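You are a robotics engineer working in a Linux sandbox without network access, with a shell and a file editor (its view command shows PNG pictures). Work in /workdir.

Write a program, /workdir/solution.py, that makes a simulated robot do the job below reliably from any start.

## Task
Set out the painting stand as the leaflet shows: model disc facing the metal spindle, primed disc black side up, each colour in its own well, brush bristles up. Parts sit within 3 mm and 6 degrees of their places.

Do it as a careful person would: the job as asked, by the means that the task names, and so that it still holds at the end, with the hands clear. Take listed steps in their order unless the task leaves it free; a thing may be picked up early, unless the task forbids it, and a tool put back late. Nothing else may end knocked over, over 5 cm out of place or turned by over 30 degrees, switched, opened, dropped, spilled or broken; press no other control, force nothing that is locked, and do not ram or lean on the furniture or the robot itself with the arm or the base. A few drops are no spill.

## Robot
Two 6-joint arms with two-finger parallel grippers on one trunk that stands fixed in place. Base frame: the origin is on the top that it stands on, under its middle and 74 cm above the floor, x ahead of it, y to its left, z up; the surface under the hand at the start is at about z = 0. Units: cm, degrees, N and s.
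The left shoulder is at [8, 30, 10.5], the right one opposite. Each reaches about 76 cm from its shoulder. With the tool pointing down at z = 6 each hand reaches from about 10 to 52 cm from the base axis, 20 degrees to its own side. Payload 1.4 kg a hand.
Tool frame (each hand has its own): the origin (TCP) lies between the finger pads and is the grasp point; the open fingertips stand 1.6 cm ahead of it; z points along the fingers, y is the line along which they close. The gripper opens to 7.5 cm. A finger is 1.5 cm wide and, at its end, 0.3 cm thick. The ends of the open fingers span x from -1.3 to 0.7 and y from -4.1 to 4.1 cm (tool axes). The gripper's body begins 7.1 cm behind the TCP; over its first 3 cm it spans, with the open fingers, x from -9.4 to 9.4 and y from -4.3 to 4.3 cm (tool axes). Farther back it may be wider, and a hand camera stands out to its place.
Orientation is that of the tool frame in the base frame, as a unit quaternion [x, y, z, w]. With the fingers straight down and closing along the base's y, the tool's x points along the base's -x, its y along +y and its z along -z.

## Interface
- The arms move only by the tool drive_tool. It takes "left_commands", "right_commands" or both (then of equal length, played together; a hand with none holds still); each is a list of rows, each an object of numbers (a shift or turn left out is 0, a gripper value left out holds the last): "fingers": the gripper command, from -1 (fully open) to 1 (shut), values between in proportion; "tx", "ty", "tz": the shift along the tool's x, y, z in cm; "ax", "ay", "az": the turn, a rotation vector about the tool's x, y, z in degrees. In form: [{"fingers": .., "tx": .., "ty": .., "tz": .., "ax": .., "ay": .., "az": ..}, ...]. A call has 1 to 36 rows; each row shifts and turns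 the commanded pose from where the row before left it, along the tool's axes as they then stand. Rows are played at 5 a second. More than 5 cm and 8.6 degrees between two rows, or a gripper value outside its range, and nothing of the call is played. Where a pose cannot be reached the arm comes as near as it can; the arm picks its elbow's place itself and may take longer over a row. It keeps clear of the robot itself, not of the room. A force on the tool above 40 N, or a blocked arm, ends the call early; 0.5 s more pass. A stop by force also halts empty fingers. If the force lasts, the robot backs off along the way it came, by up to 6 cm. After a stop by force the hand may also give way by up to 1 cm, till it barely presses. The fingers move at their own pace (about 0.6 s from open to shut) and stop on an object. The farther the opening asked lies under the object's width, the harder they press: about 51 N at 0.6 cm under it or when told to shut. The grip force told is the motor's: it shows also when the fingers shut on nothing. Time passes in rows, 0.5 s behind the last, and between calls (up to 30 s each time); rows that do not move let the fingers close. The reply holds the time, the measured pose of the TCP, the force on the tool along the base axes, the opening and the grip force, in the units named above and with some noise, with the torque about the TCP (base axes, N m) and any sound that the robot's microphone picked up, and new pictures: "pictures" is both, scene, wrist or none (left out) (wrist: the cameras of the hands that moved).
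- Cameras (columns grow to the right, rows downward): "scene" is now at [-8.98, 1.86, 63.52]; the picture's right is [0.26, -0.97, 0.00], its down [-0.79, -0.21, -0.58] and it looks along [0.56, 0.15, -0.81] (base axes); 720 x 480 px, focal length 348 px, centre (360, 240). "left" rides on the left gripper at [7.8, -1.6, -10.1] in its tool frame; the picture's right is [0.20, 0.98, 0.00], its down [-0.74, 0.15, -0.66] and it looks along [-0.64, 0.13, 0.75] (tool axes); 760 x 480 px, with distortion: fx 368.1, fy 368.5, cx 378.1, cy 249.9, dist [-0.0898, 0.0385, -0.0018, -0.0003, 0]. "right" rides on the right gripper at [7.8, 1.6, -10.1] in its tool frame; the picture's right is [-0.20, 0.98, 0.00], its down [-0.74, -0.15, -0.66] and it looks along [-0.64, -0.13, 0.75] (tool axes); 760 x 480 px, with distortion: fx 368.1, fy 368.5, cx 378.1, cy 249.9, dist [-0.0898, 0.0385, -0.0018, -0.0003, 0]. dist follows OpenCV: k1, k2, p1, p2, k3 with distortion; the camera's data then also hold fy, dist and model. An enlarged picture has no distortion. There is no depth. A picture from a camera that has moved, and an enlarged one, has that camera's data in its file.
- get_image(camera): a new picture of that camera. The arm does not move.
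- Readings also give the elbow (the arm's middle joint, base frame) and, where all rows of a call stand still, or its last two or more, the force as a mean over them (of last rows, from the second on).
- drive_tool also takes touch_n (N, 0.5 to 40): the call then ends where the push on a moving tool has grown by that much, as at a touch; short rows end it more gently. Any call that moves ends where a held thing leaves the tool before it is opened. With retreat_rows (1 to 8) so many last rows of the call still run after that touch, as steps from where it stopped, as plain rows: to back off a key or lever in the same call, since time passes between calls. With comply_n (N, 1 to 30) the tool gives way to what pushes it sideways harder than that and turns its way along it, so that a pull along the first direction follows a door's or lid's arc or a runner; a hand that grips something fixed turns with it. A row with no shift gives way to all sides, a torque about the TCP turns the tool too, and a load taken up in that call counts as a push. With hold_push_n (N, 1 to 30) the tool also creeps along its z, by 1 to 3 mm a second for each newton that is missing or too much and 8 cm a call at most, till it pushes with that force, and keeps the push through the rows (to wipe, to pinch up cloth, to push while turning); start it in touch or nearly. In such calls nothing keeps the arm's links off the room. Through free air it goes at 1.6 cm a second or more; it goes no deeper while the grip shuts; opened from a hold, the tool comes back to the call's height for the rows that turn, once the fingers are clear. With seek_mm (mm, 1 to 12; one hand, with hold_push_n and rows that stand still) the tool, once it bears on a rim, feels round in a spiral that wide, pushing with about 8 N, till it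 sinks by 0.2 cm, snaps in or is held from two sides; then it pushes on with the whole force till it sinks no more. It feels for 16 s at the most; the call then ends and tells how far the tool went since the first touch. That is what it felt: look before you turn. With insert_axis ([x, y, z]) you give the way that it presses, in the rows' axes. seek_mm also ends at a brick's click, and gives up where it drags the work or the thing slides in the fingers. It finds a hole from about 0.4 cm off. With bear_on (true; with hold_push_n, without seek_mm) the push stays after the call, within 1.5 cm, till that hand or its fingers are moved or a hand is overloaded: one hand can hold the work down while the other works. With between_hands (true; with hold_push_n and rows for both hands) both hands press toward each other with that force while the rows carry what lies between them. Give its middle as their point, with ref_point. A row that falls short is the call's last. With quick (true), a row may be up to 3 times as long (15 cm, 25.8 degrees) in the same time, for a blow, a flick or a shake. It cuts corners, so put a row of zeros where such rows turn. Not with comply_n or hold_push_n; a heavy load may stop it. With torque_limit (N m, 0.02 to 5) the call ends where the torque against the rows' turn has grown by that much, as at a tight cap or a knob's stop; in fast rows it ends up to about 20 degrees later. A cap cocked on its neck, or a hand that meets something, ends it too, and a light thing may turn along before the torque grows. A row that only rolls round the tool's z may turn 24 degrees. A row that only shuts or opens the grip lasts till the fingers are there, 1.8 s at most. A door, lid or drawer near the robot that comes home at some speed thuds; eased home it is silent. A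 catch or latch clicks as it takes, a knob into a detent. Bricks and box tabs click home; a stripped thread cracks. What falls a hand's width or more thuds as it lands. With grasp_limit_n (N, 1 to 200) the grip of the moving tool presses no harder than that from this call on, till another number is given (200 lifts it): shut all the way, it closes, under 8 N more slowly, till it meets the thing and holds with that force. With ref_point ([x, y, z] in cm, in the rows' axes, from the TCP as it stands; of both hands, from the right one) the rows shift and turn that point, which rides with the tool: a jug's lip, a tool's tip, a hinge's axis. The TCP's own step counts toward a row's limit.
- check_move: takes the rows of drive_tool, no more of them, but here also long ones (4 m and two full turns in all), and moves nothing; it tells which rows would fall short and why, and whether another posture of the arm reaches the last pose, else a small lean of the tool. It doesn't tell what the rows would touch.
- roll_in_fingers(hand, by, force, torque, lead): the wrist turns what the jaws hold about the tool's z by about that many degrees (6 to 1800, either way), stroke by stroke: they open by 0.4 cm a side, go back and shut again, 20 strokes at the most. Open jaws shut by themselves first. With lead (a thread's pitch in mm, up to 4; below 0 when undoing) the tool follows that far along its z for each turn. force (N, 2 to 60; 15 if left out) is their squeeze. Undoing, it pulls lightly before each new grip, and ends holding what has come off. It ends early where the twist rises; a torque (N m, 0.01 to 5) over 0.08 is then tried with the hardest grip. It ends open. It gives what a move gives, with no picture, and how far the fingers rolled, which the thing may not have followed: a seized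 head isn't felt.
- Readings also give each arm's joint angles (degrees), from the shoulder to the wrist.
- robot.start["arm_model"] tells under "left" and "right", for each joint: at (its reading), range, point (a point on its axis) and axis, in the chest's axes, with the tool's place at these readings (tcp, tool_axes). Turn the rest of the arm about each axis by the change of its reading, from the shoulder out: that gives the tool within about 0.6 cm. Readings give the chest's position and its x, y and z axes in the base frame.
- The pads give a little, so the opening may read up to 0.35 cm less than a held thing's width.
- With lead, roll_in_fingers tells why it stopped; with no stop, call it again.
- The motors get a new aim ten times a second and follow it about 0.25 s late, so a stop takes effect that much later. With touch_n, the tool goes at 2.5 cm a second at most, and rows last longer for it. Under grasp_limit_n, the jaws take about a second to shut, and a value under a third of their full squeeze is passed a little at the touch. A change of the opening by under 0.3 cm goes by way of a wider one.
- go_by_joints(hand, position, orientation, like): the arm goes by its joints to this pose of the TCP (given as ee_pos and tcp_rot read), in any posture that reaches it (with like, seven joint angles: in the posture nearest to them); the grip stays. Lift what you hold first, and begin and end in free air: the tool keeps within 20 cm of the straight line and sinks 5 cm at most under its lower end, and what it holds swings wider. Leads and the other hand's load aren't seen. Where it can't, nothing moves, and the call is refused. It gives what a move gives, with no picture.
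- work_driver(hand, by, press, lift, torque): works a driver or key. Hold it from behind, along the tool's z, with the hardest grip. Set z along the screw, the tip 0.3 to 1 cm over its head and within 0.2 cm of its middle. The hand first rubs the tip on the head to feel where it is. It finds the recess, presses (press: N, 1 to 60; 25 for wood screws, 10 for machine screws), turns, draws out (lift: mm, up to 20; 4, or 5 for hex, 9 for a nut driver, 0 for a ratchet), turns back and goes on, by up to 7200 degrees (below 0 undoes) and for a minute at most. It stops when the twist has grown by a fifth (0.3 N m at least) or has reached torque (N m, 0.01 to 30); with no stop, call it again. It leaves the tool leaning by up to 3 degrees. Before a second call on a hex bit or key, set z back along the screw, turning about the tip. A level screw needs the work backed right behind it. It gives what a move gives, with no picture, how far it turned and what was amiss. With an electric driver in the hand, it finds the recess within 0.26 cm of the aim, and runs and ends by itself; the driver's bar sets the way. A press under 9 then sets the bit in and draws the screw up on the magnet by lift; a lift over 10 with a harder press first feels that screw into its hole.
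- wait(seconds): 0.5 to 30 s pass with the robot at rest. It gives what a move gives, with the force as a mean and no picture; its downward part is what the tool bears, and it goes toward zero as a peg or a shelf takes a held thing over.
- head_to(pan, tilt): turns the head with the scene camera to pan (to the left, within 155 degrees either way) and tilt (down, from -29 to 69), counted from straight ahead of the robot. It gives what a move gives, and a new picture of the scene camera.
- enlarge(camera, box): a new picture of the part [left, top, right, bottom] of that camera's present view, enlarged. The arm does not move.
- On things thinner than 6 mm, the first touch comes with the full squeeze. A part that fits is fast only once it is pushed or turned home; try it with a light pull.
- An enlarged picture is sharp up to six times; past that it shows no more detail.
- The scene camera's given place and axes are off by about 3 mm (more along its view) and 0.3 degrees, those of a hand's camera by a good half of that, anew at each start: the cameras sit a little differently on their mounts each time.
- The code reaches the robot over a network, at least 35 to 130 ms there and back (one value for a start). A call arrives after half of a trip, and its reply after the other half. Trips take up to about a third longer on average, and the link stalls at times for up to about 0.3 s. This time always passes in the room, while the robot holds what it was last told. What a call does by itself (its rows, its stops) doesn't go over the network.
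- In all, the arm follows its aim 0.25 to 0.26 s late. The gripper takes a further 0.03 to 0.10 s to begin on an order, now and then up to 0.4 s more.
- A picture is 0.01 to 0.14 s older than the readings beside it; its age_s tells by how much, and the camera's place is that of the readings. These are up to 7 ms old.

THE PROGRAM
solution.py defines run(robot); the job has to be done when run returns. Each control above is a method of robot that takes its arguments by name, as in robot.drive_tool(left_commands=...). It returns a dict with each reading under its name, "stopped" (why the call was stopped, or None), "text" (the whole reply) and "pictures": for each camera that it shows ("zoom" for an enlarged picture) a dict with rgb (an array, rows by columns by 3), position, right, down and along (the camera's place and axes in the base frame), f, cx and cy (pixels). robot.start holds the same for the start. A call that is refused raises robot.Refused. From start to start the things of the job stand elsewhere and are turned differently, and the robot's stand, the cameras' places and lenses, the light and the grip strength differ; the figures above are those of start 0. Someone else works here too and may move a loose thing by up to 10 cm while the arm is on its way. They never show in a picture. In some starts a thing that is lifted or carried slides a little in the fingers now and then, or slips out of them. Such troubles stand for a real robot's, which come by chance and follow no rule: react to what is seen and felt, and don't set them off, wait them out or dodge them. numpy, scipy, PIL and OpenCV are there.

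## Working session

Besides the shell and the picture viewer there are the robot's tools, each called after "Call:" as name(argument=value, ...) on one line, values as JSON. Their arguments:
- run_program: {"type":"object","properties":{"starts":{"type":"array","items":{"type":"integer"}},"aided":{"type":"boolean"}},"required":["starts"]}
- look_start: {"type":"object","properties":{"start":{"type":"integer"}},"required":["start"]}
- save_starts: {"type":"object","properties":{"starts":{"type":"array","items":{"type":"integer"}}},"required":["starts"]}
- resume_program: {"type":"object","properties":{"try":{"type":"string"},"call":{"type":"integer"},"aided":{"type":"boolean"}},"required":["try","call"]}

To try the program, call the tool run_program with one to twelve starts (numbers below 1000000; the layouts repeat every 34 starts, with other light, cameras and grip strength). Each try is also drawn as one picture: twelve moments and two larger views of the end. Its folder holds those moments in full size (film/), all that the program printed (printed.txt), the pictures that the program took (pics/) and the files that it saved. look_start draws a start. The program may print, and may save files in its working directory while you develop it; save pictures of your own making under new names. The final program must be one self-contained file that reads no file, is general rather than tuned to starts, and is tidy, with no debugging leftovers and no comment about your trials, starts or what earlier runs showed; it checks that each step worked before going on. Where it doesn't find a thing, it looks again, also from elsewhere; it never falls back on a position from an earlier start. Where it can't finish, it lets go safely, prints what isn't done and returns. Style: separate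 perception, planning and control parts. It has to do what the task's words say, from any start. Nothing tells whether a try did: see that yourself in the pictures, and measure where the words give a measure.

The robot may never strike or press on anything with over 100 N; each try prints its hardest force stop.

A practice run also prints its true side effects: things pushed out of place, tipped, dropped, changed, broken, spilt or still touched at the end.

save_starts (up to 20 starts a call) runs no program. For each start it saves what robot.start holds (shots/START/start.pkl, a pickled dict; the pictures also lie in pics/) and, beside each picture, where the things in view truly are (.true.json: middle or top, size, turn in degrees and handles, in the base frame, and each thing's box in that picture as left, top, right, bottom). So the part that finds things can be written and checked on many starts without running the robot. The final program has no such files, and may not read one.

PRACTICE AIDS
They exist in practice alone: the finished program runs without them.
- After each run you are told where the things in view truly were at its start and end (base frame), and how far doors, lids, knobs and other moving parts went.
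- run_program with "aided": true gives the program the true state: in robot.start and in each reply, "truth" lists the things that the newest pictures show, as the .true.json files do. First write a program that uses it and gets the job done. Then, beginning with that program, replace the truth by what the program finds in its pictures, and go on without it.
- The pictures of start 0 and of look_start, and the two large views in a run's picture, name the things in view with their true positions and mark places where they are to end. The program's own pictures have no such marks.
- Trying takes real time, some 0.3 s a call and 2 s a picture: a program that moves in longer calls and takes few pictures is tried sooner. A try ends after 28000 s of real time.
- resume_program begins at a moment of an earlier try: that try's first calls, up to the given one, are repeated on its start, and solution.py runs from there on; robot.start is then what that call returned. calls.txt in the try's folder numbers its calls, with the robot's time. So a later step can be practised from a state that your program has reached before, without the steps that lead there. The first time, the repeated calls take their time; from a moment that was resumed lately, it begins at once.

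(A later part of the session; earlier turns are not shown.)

View /workdir/v/sheet0.png

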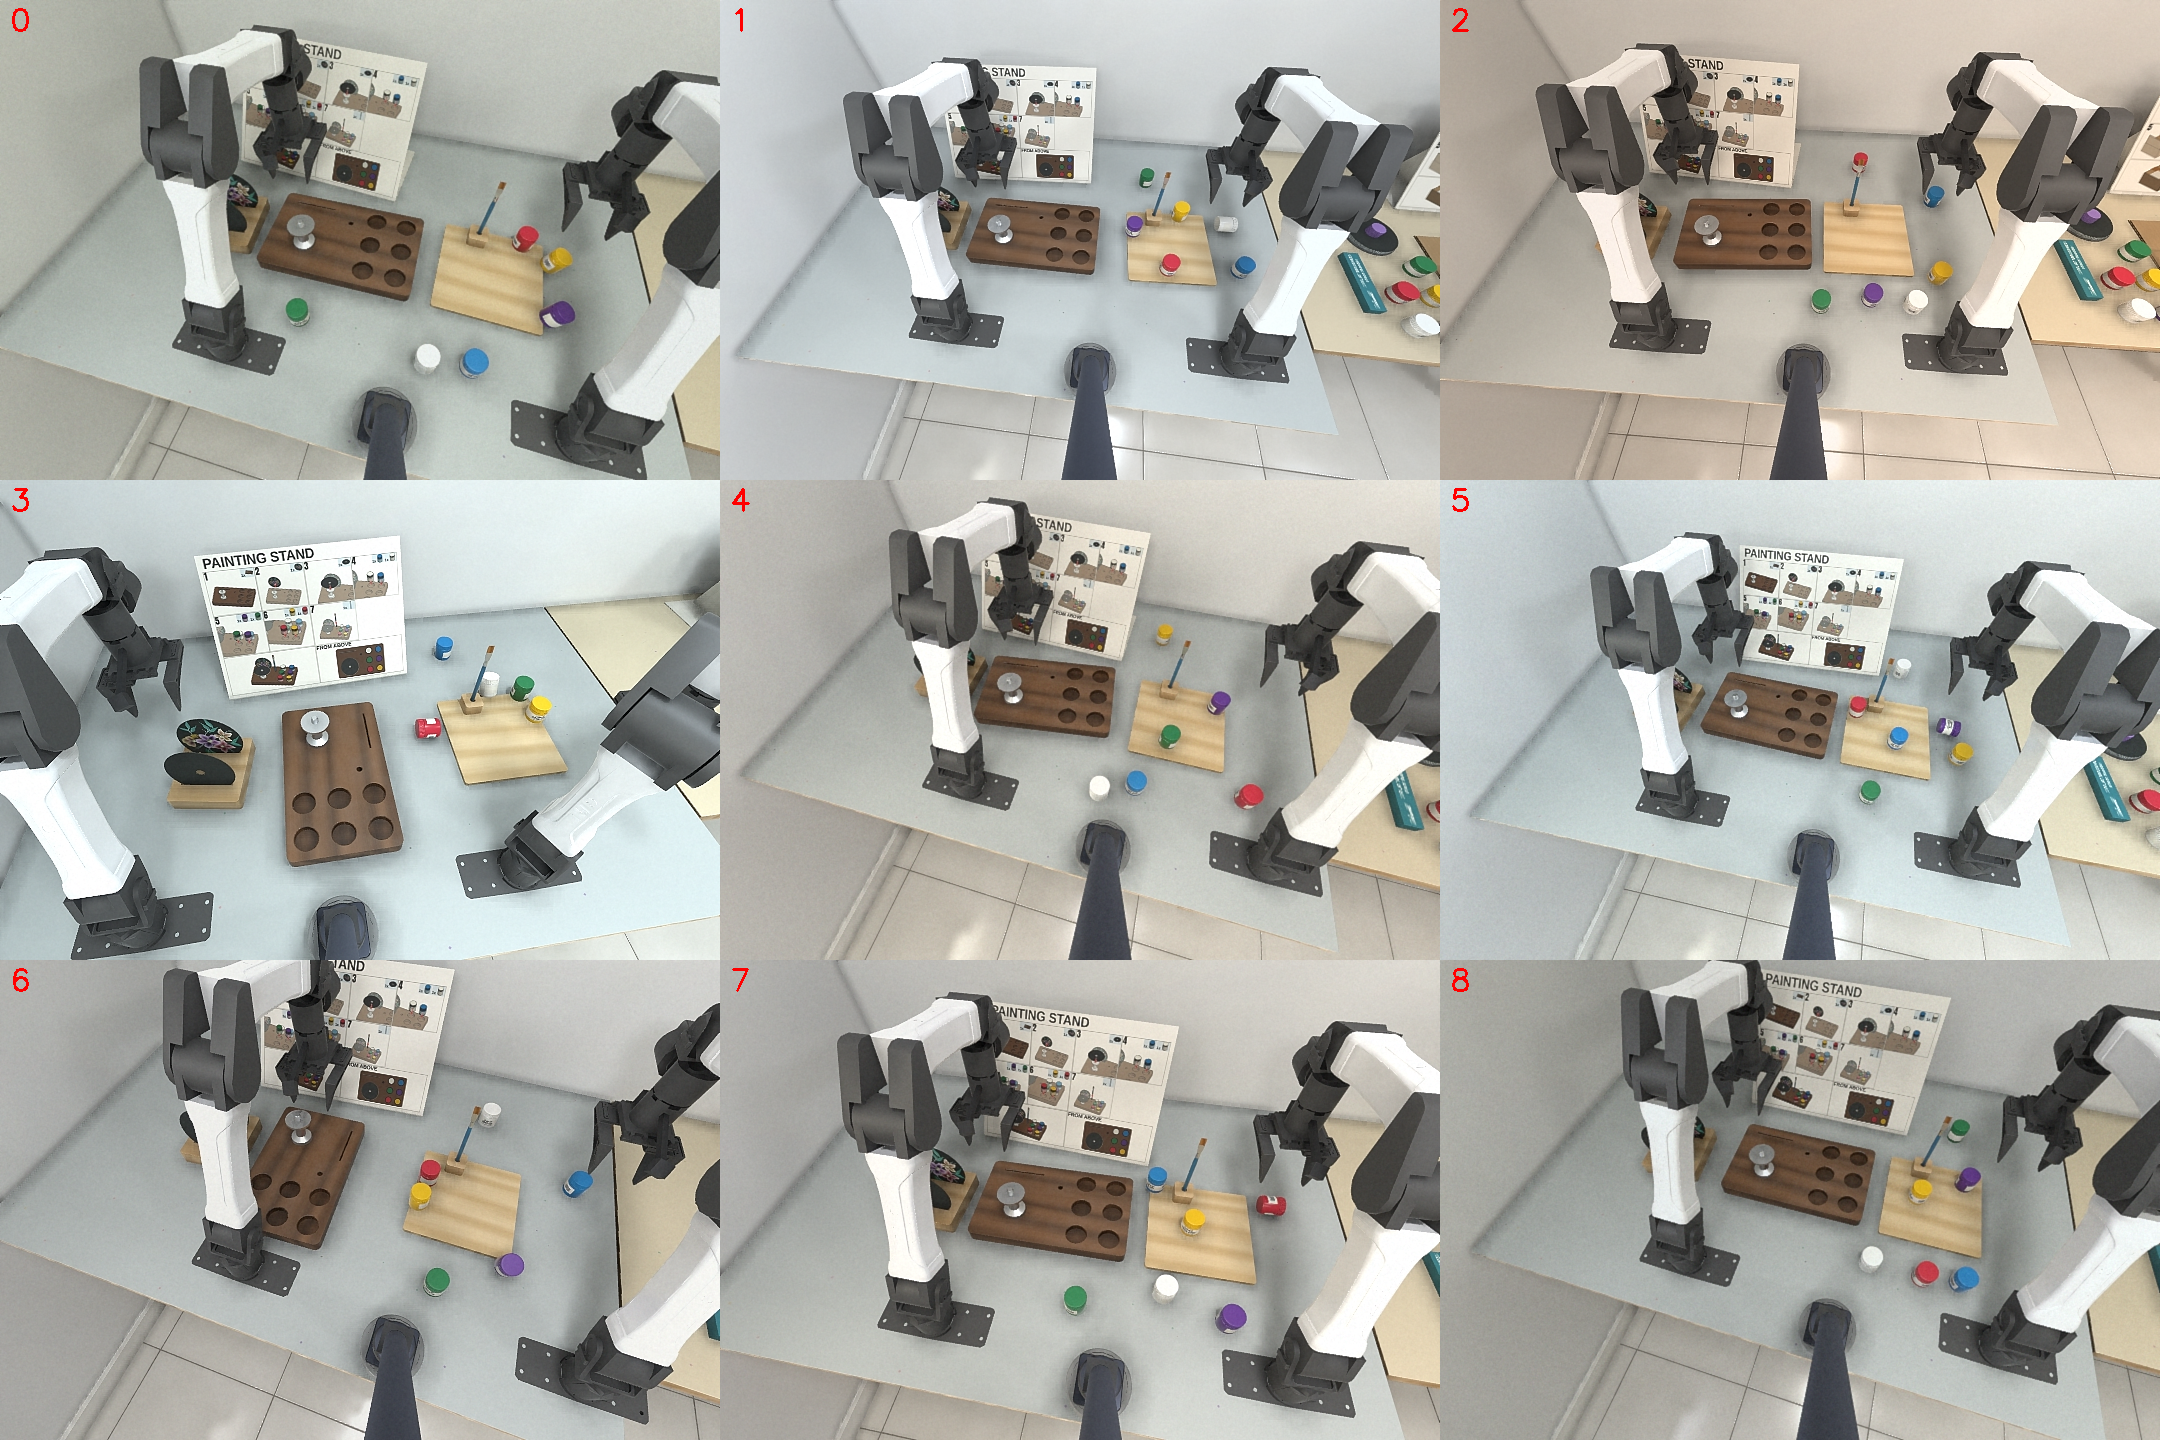

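View /workdir/v/sheet9.png

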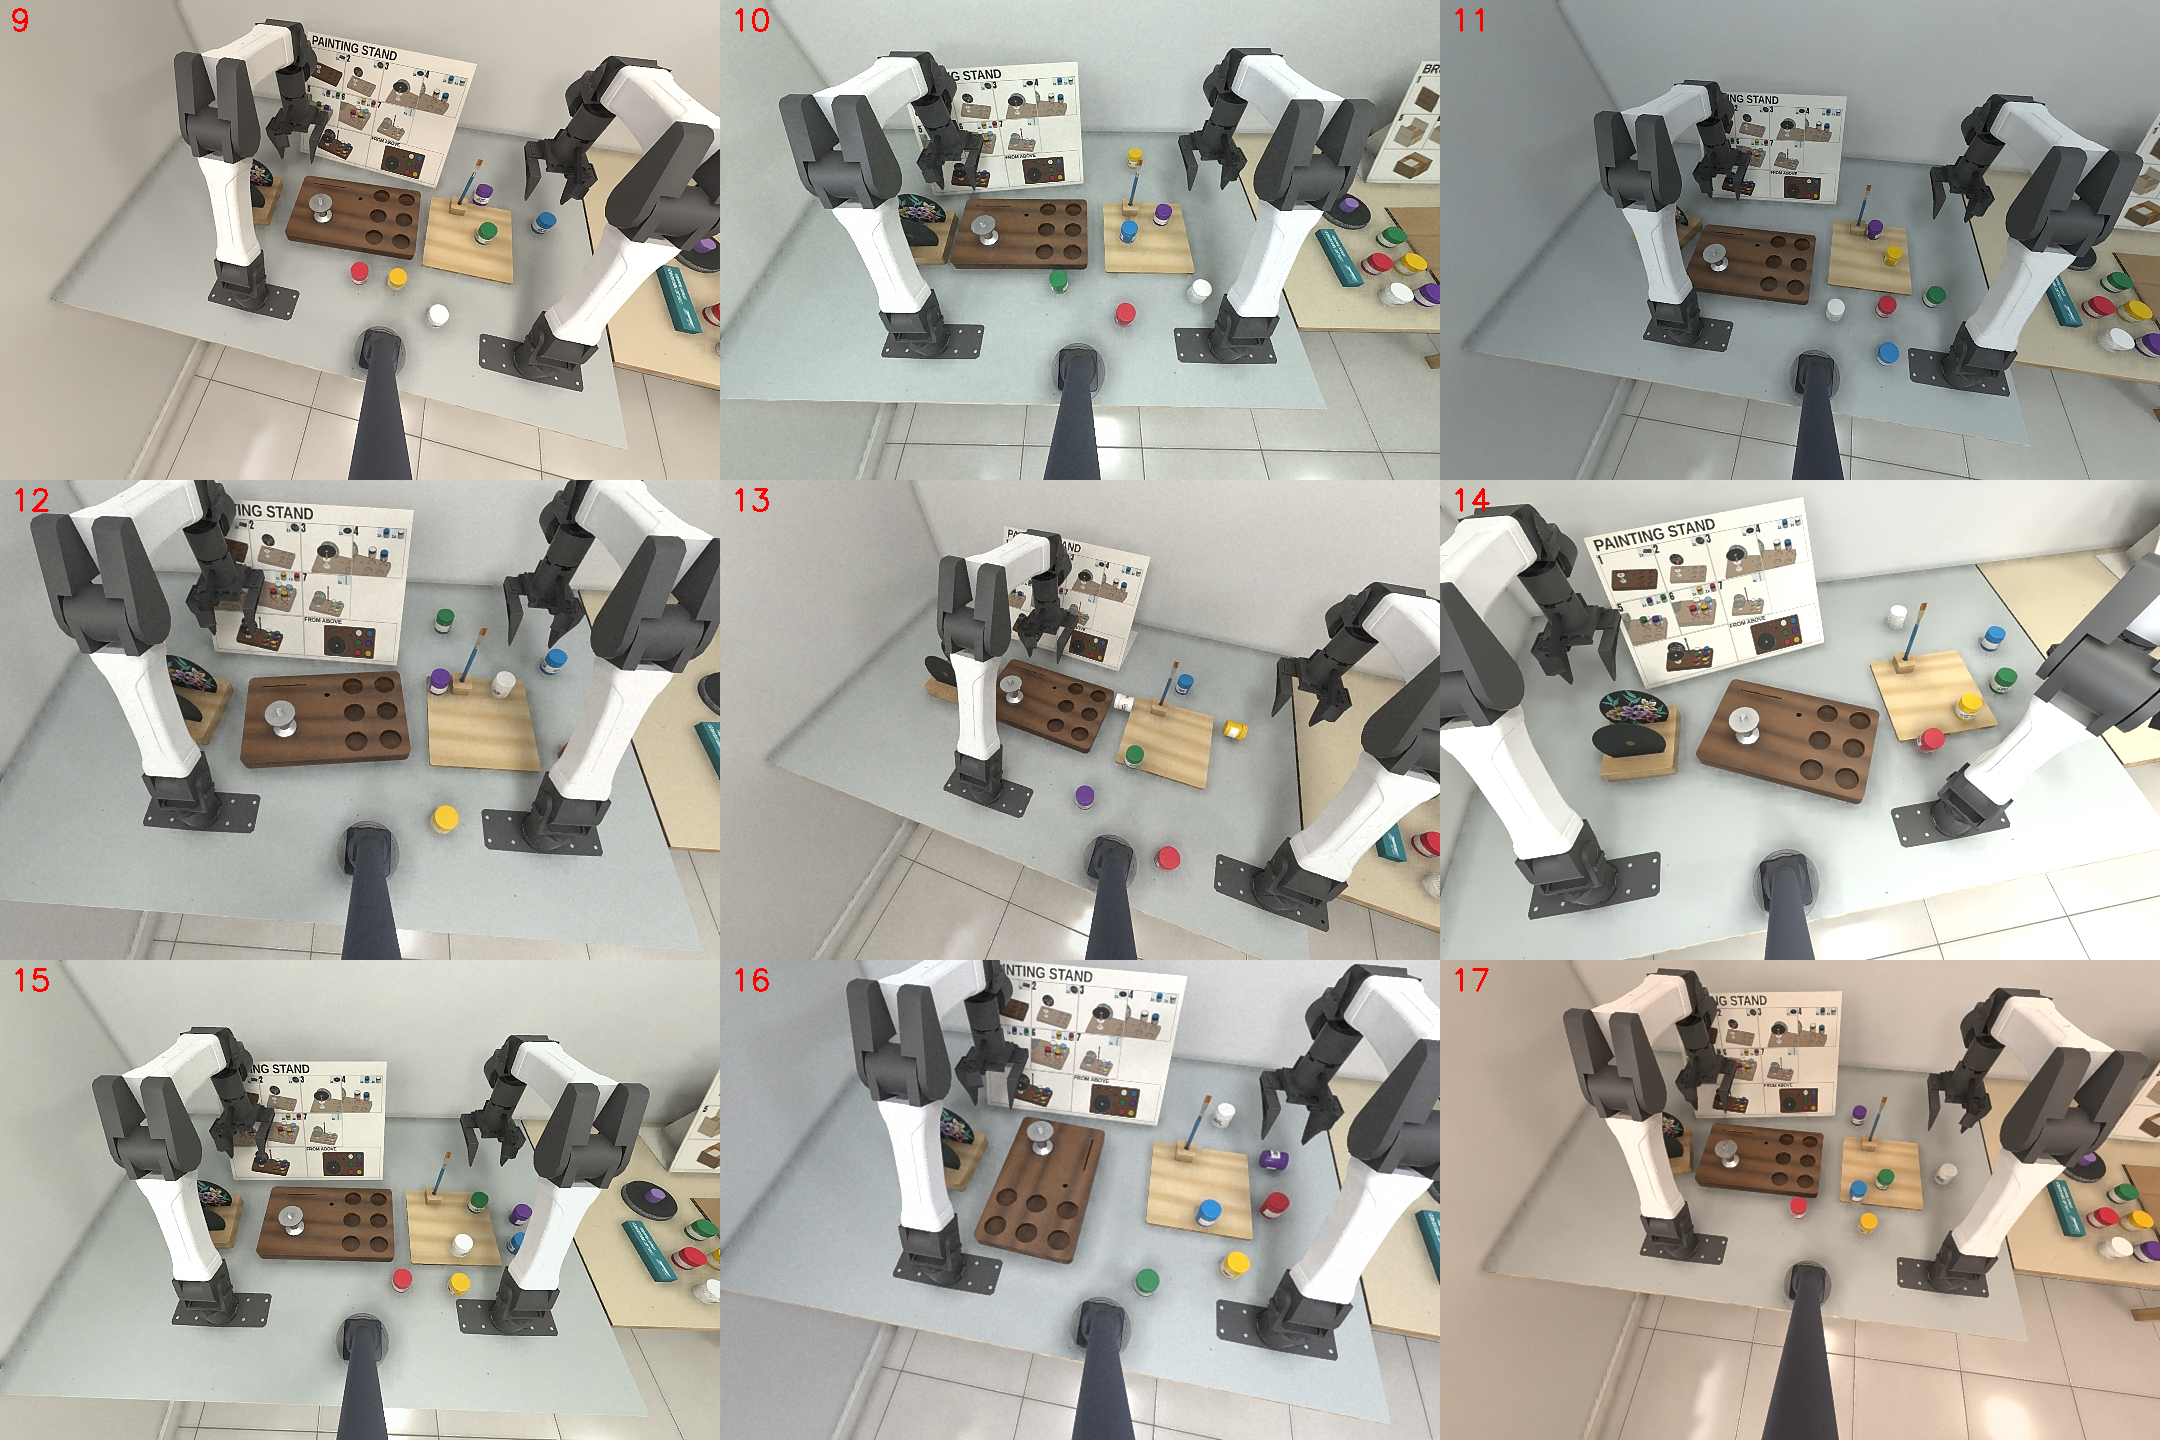

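View /workdir/v/sheet18.png

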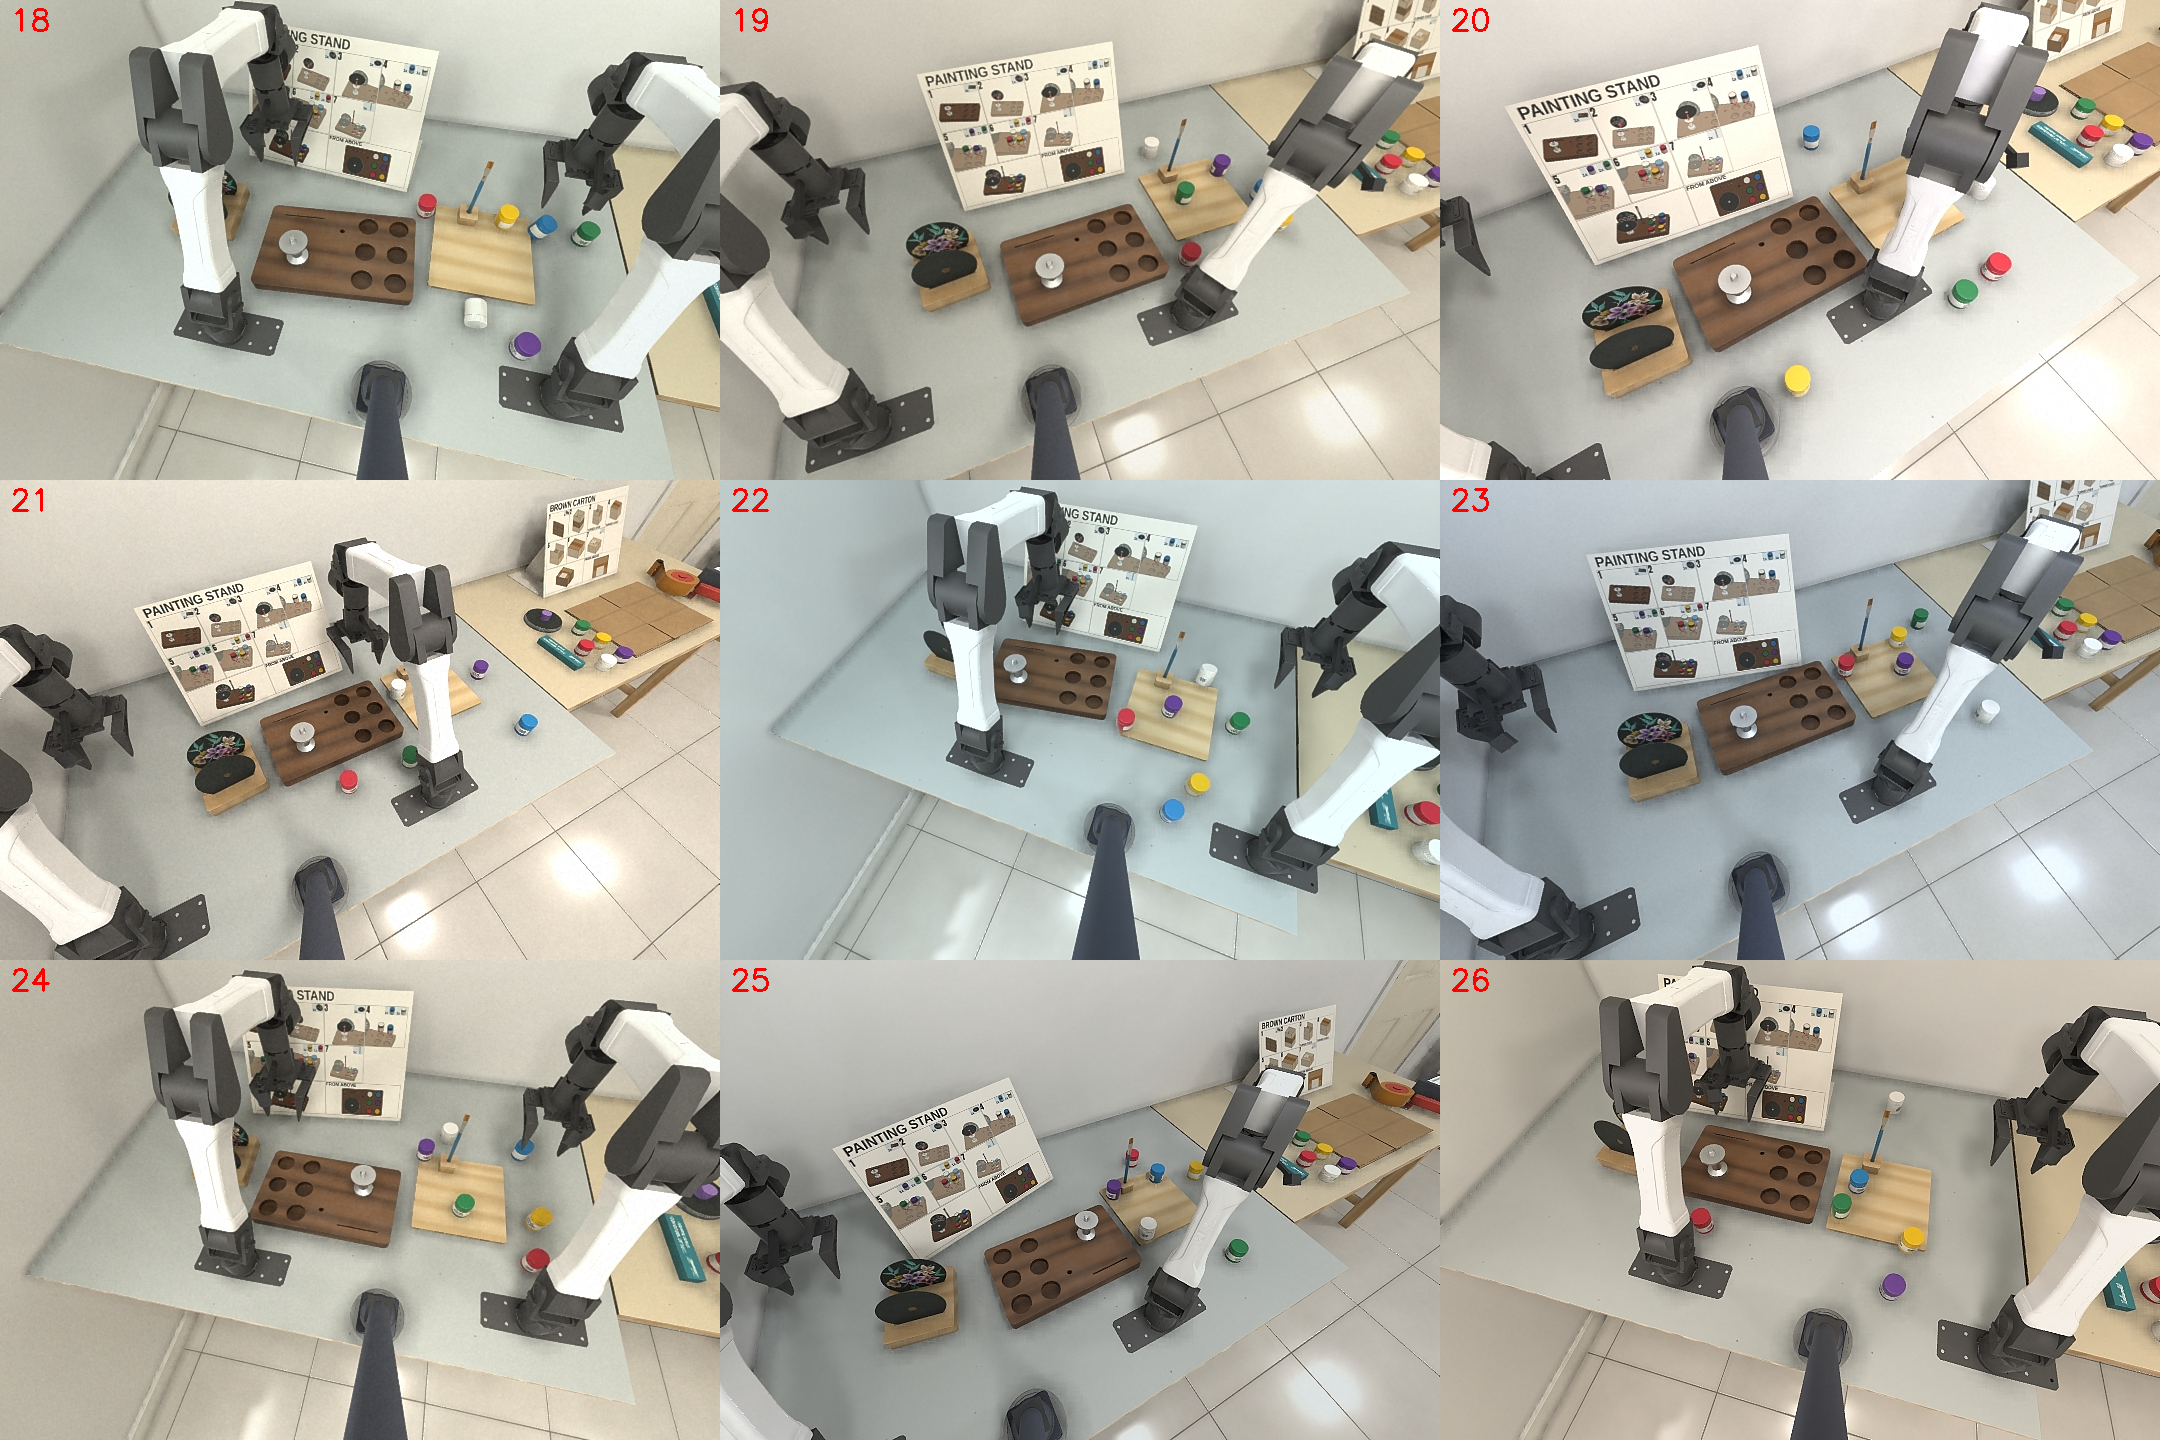

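View /workdir/v/sheet27.png

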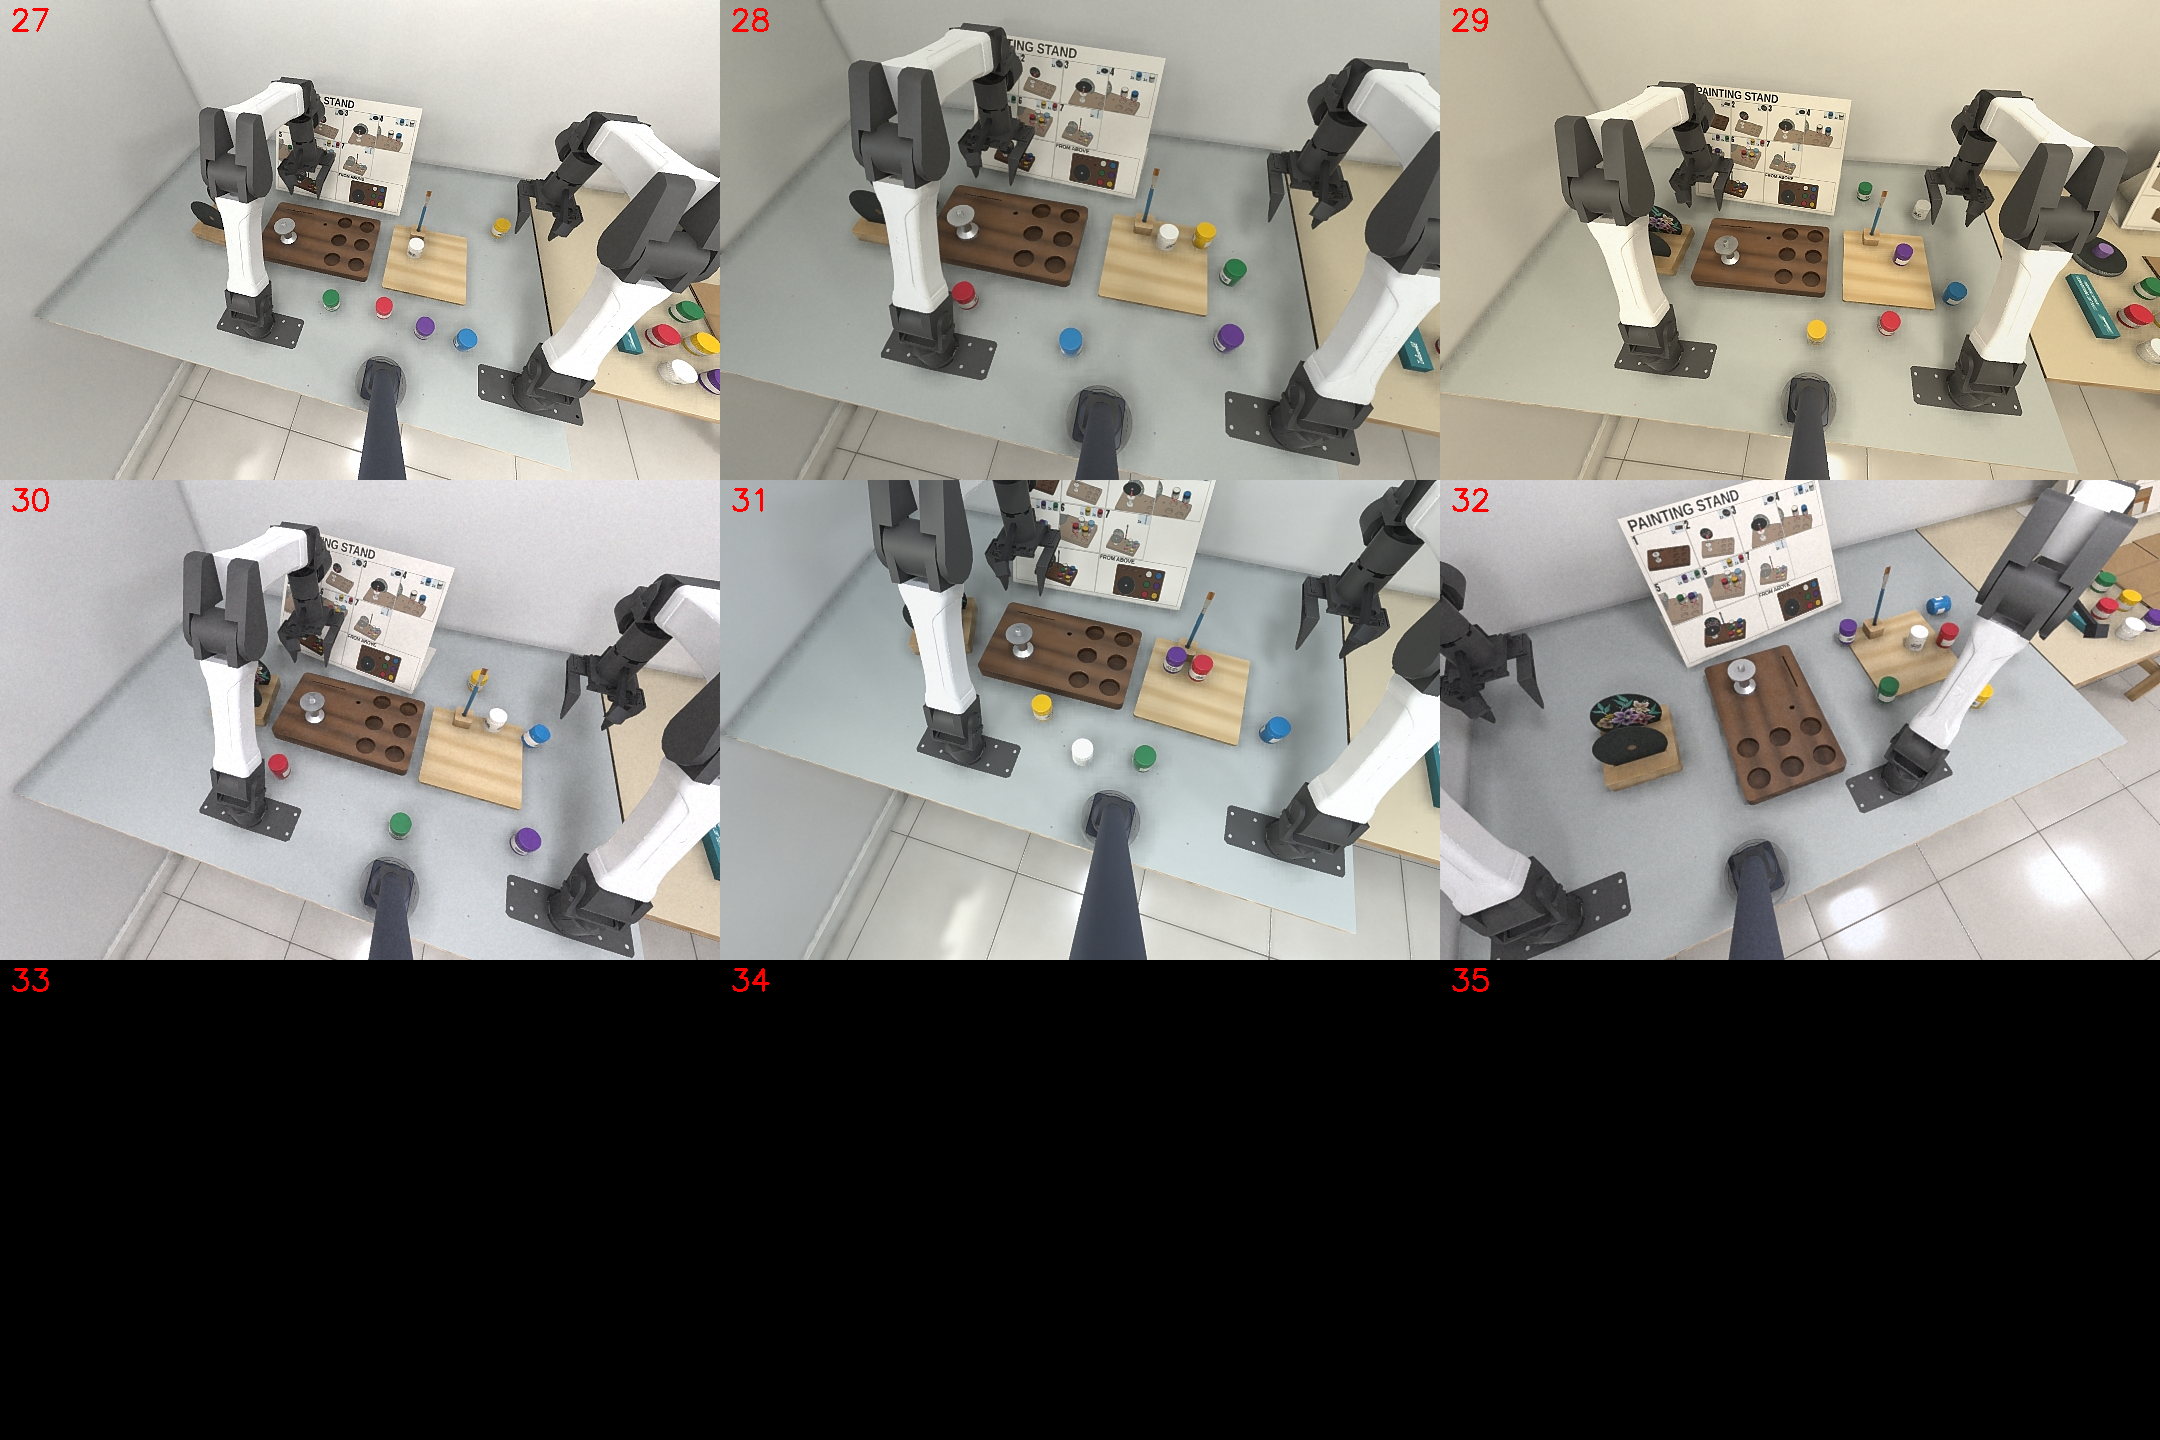

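```bash
cd /workdir && cat > solution.py <<'E'
import pickle, time
def run(robot):
    out=[]
    t=time.time()
    for box in [(190,50,410,220),(195,80,305,155),(295,65,405,140),(205,125,315,200),(300,115,410,205),(260,215,420,390),(275,215,395,295),(150,230,270,335),(410,150,560,265)]:
        r=robot.enlarge(camera='scene',box=list(box))
        p=r['pictures']['zoom']
        print(time.time()-t,{k:(v if k!='rgb' else v.shape) for k,v in p.items()})
        out.append(r)
    print(r['text'])
    print(r.keys())
    print(robot.start.get('truth'))
    print([a for a in dir(robot) if not a.startswith('_')])
    r=robot.get_image(camera='left'); print(r['text'], r.keys(), time.time()-t)
    r=robot.enlarge(camera='left',box=[0,0,760,480]); print(r['text'], time.time()-t)
    p=r['pictures']['zoom']
    print(time.time()-t,{k:(v if k!='rgb' else v.shape) for k,v in p.items()})
    r=robot.check_move(left_commands=[{'tz':-10},{'tx':-50}]); print(r)
    r=robot.drive_tool(left_commands=[{'tz':-4},{'tz':-4}]); print(r, time.time()-t)
    r=robot.head_to(pan=0,tilt=60); print(r['text'], time.time()-t)
    p=r['pictures']['scene']
    print(time.time()-t,{k:(v if k!='rgb' else v.shape) for k,v in p.items()})
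E
```

```text
(no output)
```

Call:
run_program(starts=[3], aided=true)

```text
start 3: the program ran to its end; ended at 3 s after 14 calls; force stops 0; side effects: none; picture: runs/004_start3/film.png
truly, at the start (base frame, cm): painting stand middle [27.5, -1.7, 4.9], turned -179.0 degrees; model flower disc middle [34.8, 21.1, 7.0], turned -98.0 degrees; primed black disc middle [27.9, 22.1, 7.0], turned -98.0 degrees; white paint jar middle [44.9, -38.4, 2.7], turned 5.0 degrees; blue paint jar middle [58.7, -31.8, 2.3], turned 38.0 degrees; green paint jar middle [42.2, -45.0, 3.2], turned 53.0 degrees; violet paint jar middle [15.3, -45.8, 2.3], turned 171.0 degrees; red paint jar middle [35.4, -21.8, 2.0], turned 176.0 degrees; yellow paint jar middle [35.9, -45.9, 3.2], turned -99.0 degrees; blue flat brush middle [40.5, -32.8, 9.9], turned -94.0 degrees; twin disc holder middle [31.1, 21.6, 1.6], turned -98.0 degrees; paint jar board middle [32.6, -36.5, 1.8], turned -90.0 degrees; brush box middle [27.0, -82.3, 1.0], turned 1.0 degrees; painting stand leaflet middle [61.6, 0.1, 13.3], turned -86.0 degrees; red tub middle [24.6, -89.7, 1.8], turned -87.0 degrees
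truly, at the end (base frame, cm): painting stand middle [27.5, -1.7, 4.9], turned -179.0 degrees; model flower disc middle [34.8, 21.1, 7.0], turned -98.0 degrees; primed black disc middle [27.9, 22.1, 7.0], turned -98.0 degrees; white paint jar middle [44.9, -38.4, 2.7], turned 5.0 degrees; blue paint jar middle [58.7, -31.8, 2.3], turned 38.0 degrees; green paint jar middle [42.2, -45.0, 3.2], turned 53.0 degrees; violet paint jar middle [15.3, -45.8, 2.3], turned 171.0 degrees; red paint jar middle [35.4, -21.8, 2.0], turned 176.0 degrees; yellow paint jar middle [35.9, -45.9, 3.2], turned -99.0 degrees; blue flat brush middle [40.5, -32.8, 9.9], turned -94.0 degrees; twin disc holder middle [31.1, 21.6, 1.6], turned -98.0 degrees; paint jar board middle [32.6, -36.5, 1.8], turned -90.0 degrees; brush box middle [27.0, -82.3, 1.0], turned 1.0 degrees; painting stand leaflet middle [61.6, 0.1, 13.3], turned -86.0 degrees; red tub middle [24.6, -89.7, 1.8], turned -87.0 degrees
 'centre': [58.7, -31.8, 2.3], 'size': [4.0, 4.0, 4.6], 'yaw': 38.0, 'tilt': 0, 'foot_top_z': [0.0, 4.6]}, {'name': 'green paint jar', 'centre': [42.2, -45.0, 3.2], 'size': [4.0, 4.0, 4.6], 'yaw': 53.0, 'tilt': 0, 'foot_top_z': [0.9, 5.5]}, {'name': 'violet paint jar', 'centre': [15.3, -45.8, 2.3], 'size': [4.0, 4.0, 4.6], 'yaw': 171.0, 'tilt': 0, 'foot_top_z': [0.0, 4.6]}, {'name': 'red paint jar', 'centre': [35.4, -21.8, 2.0], 'size': [4.0, 4.0, 4.6], 'yaw': 176.0, 'tilt': 89, 'foot_top_z': [-0.9, 4.8]}, {'name': 'yellow paint jar', 'centre': [35.9, -45.9, 3.2], 'size': [4.0, 4.0, 4.6], 'yaw': -99.0, 'tilt': 0, 'foot_top_z': [0.9, 5.5]}, {'name': 'blue flat brush', 'centre': [40.5, -32.8, 9.9], 'size': [1.1, 0.9, 17.5], 'yaw': -94.0, 'tilt': 0, 'foot_top_z': [1.1, 18.6]}, {'name': 'twin disc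 holder', 'centre': [31.1, 21.6, 1.6], 'size': [13.0, 14.0, 3.2], 'yaw': -98.0, 'tilt': 0, 'foot_top_z': [0.0, 3.2]}, {'name': 'paint jar board', 'centre': [32.6, -36.5, 1.8], 'size': [21.0, 21.0, 3.5], 'yaw': -90.0, 'tilt': 0, 'foot_top_z': [0.0, 3.5]}, {'name': 'brush box', 'centre': [27.0, -82.3, 1.0], 'size': [15.0, 3.6, 2.0], 'yaw': 1.0, 'tilt': 0, 'foot_top_z': [0.0, 2.0]}, {'name': 'painting stand leaflet', 'centre': [61.6, 0.1, 13.3], 'size': [42.0, 19.3, 26.5], 'yaw': -86.0, 'tilt': 0, 'foot_top_z': [0.0, 26.5]}, {'name': 'red tub', 'centre': [24.6, -89.7, 1.8], 'size': [4.4, 4.4, 3.6], 'yaw': -87.0, 'tilt': 0, 'foot_top_z': [0.0, 3.6]}], 'pictures': {}} 7.595950603485107
t: 2.7
left_ee_pos: [39.54, 29.67, 14.36]
left_tcp_rot: [0.0, 1.0, -0.002, -0.017]
left_force: [-1.1, 1.4, -1.6]
left_ft_torque: [0.0, -0.01, -0.01]
left_width: 7.5
left_gripper_force: 0.1
left_joint angles: [0.4, 26.7, 0.0, 67.6, 87.7, 89.7, 0.4]
left_elbow: [19.88, 29.89, 34.1]
right_ee_pos: [16.28, -54.1, 12.58]
right_tcp_rot: [0.0, 1.0, -0.007, 0.002]
right_force: [-0.5, 0.4, 0.4]
right_ft_torque: [0.01, 0.01, -0.01]
right_width: 7.5
right_gripper_force: 0.0
right_joint angles: [-58.5, 1.5, 0.0, 102.9, 74.8, 90.2, -58.6]
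right_elbow: [7.4, -32.31, 36.89]
chest position: [-0.01, -0.0, 10.5]
chest axes: [[1.0, 0.0, 0.0], [0.0, 1.0, 0.0], [0.0, 0.0, 1.0]]
head pan, tilt: [-0.1, 59.9] 8.74714183807373
8.747188091278076 {'position': array([-9.330e+00, -1.000e-02,  6.286e+01]), 'right': array([-0.0014, -1.    ,  0.    ]), 'down': array([-0.8655,  0.0012, -0.5009]), 'along': array([ 5.009e-01, -7.000e-04, -8.655e-01]), 'f': 371.6, 'cx': 360.0, 'cy': 240.0, 'age_s': 0.019, 'rgb': (480, 720, 3)}
```

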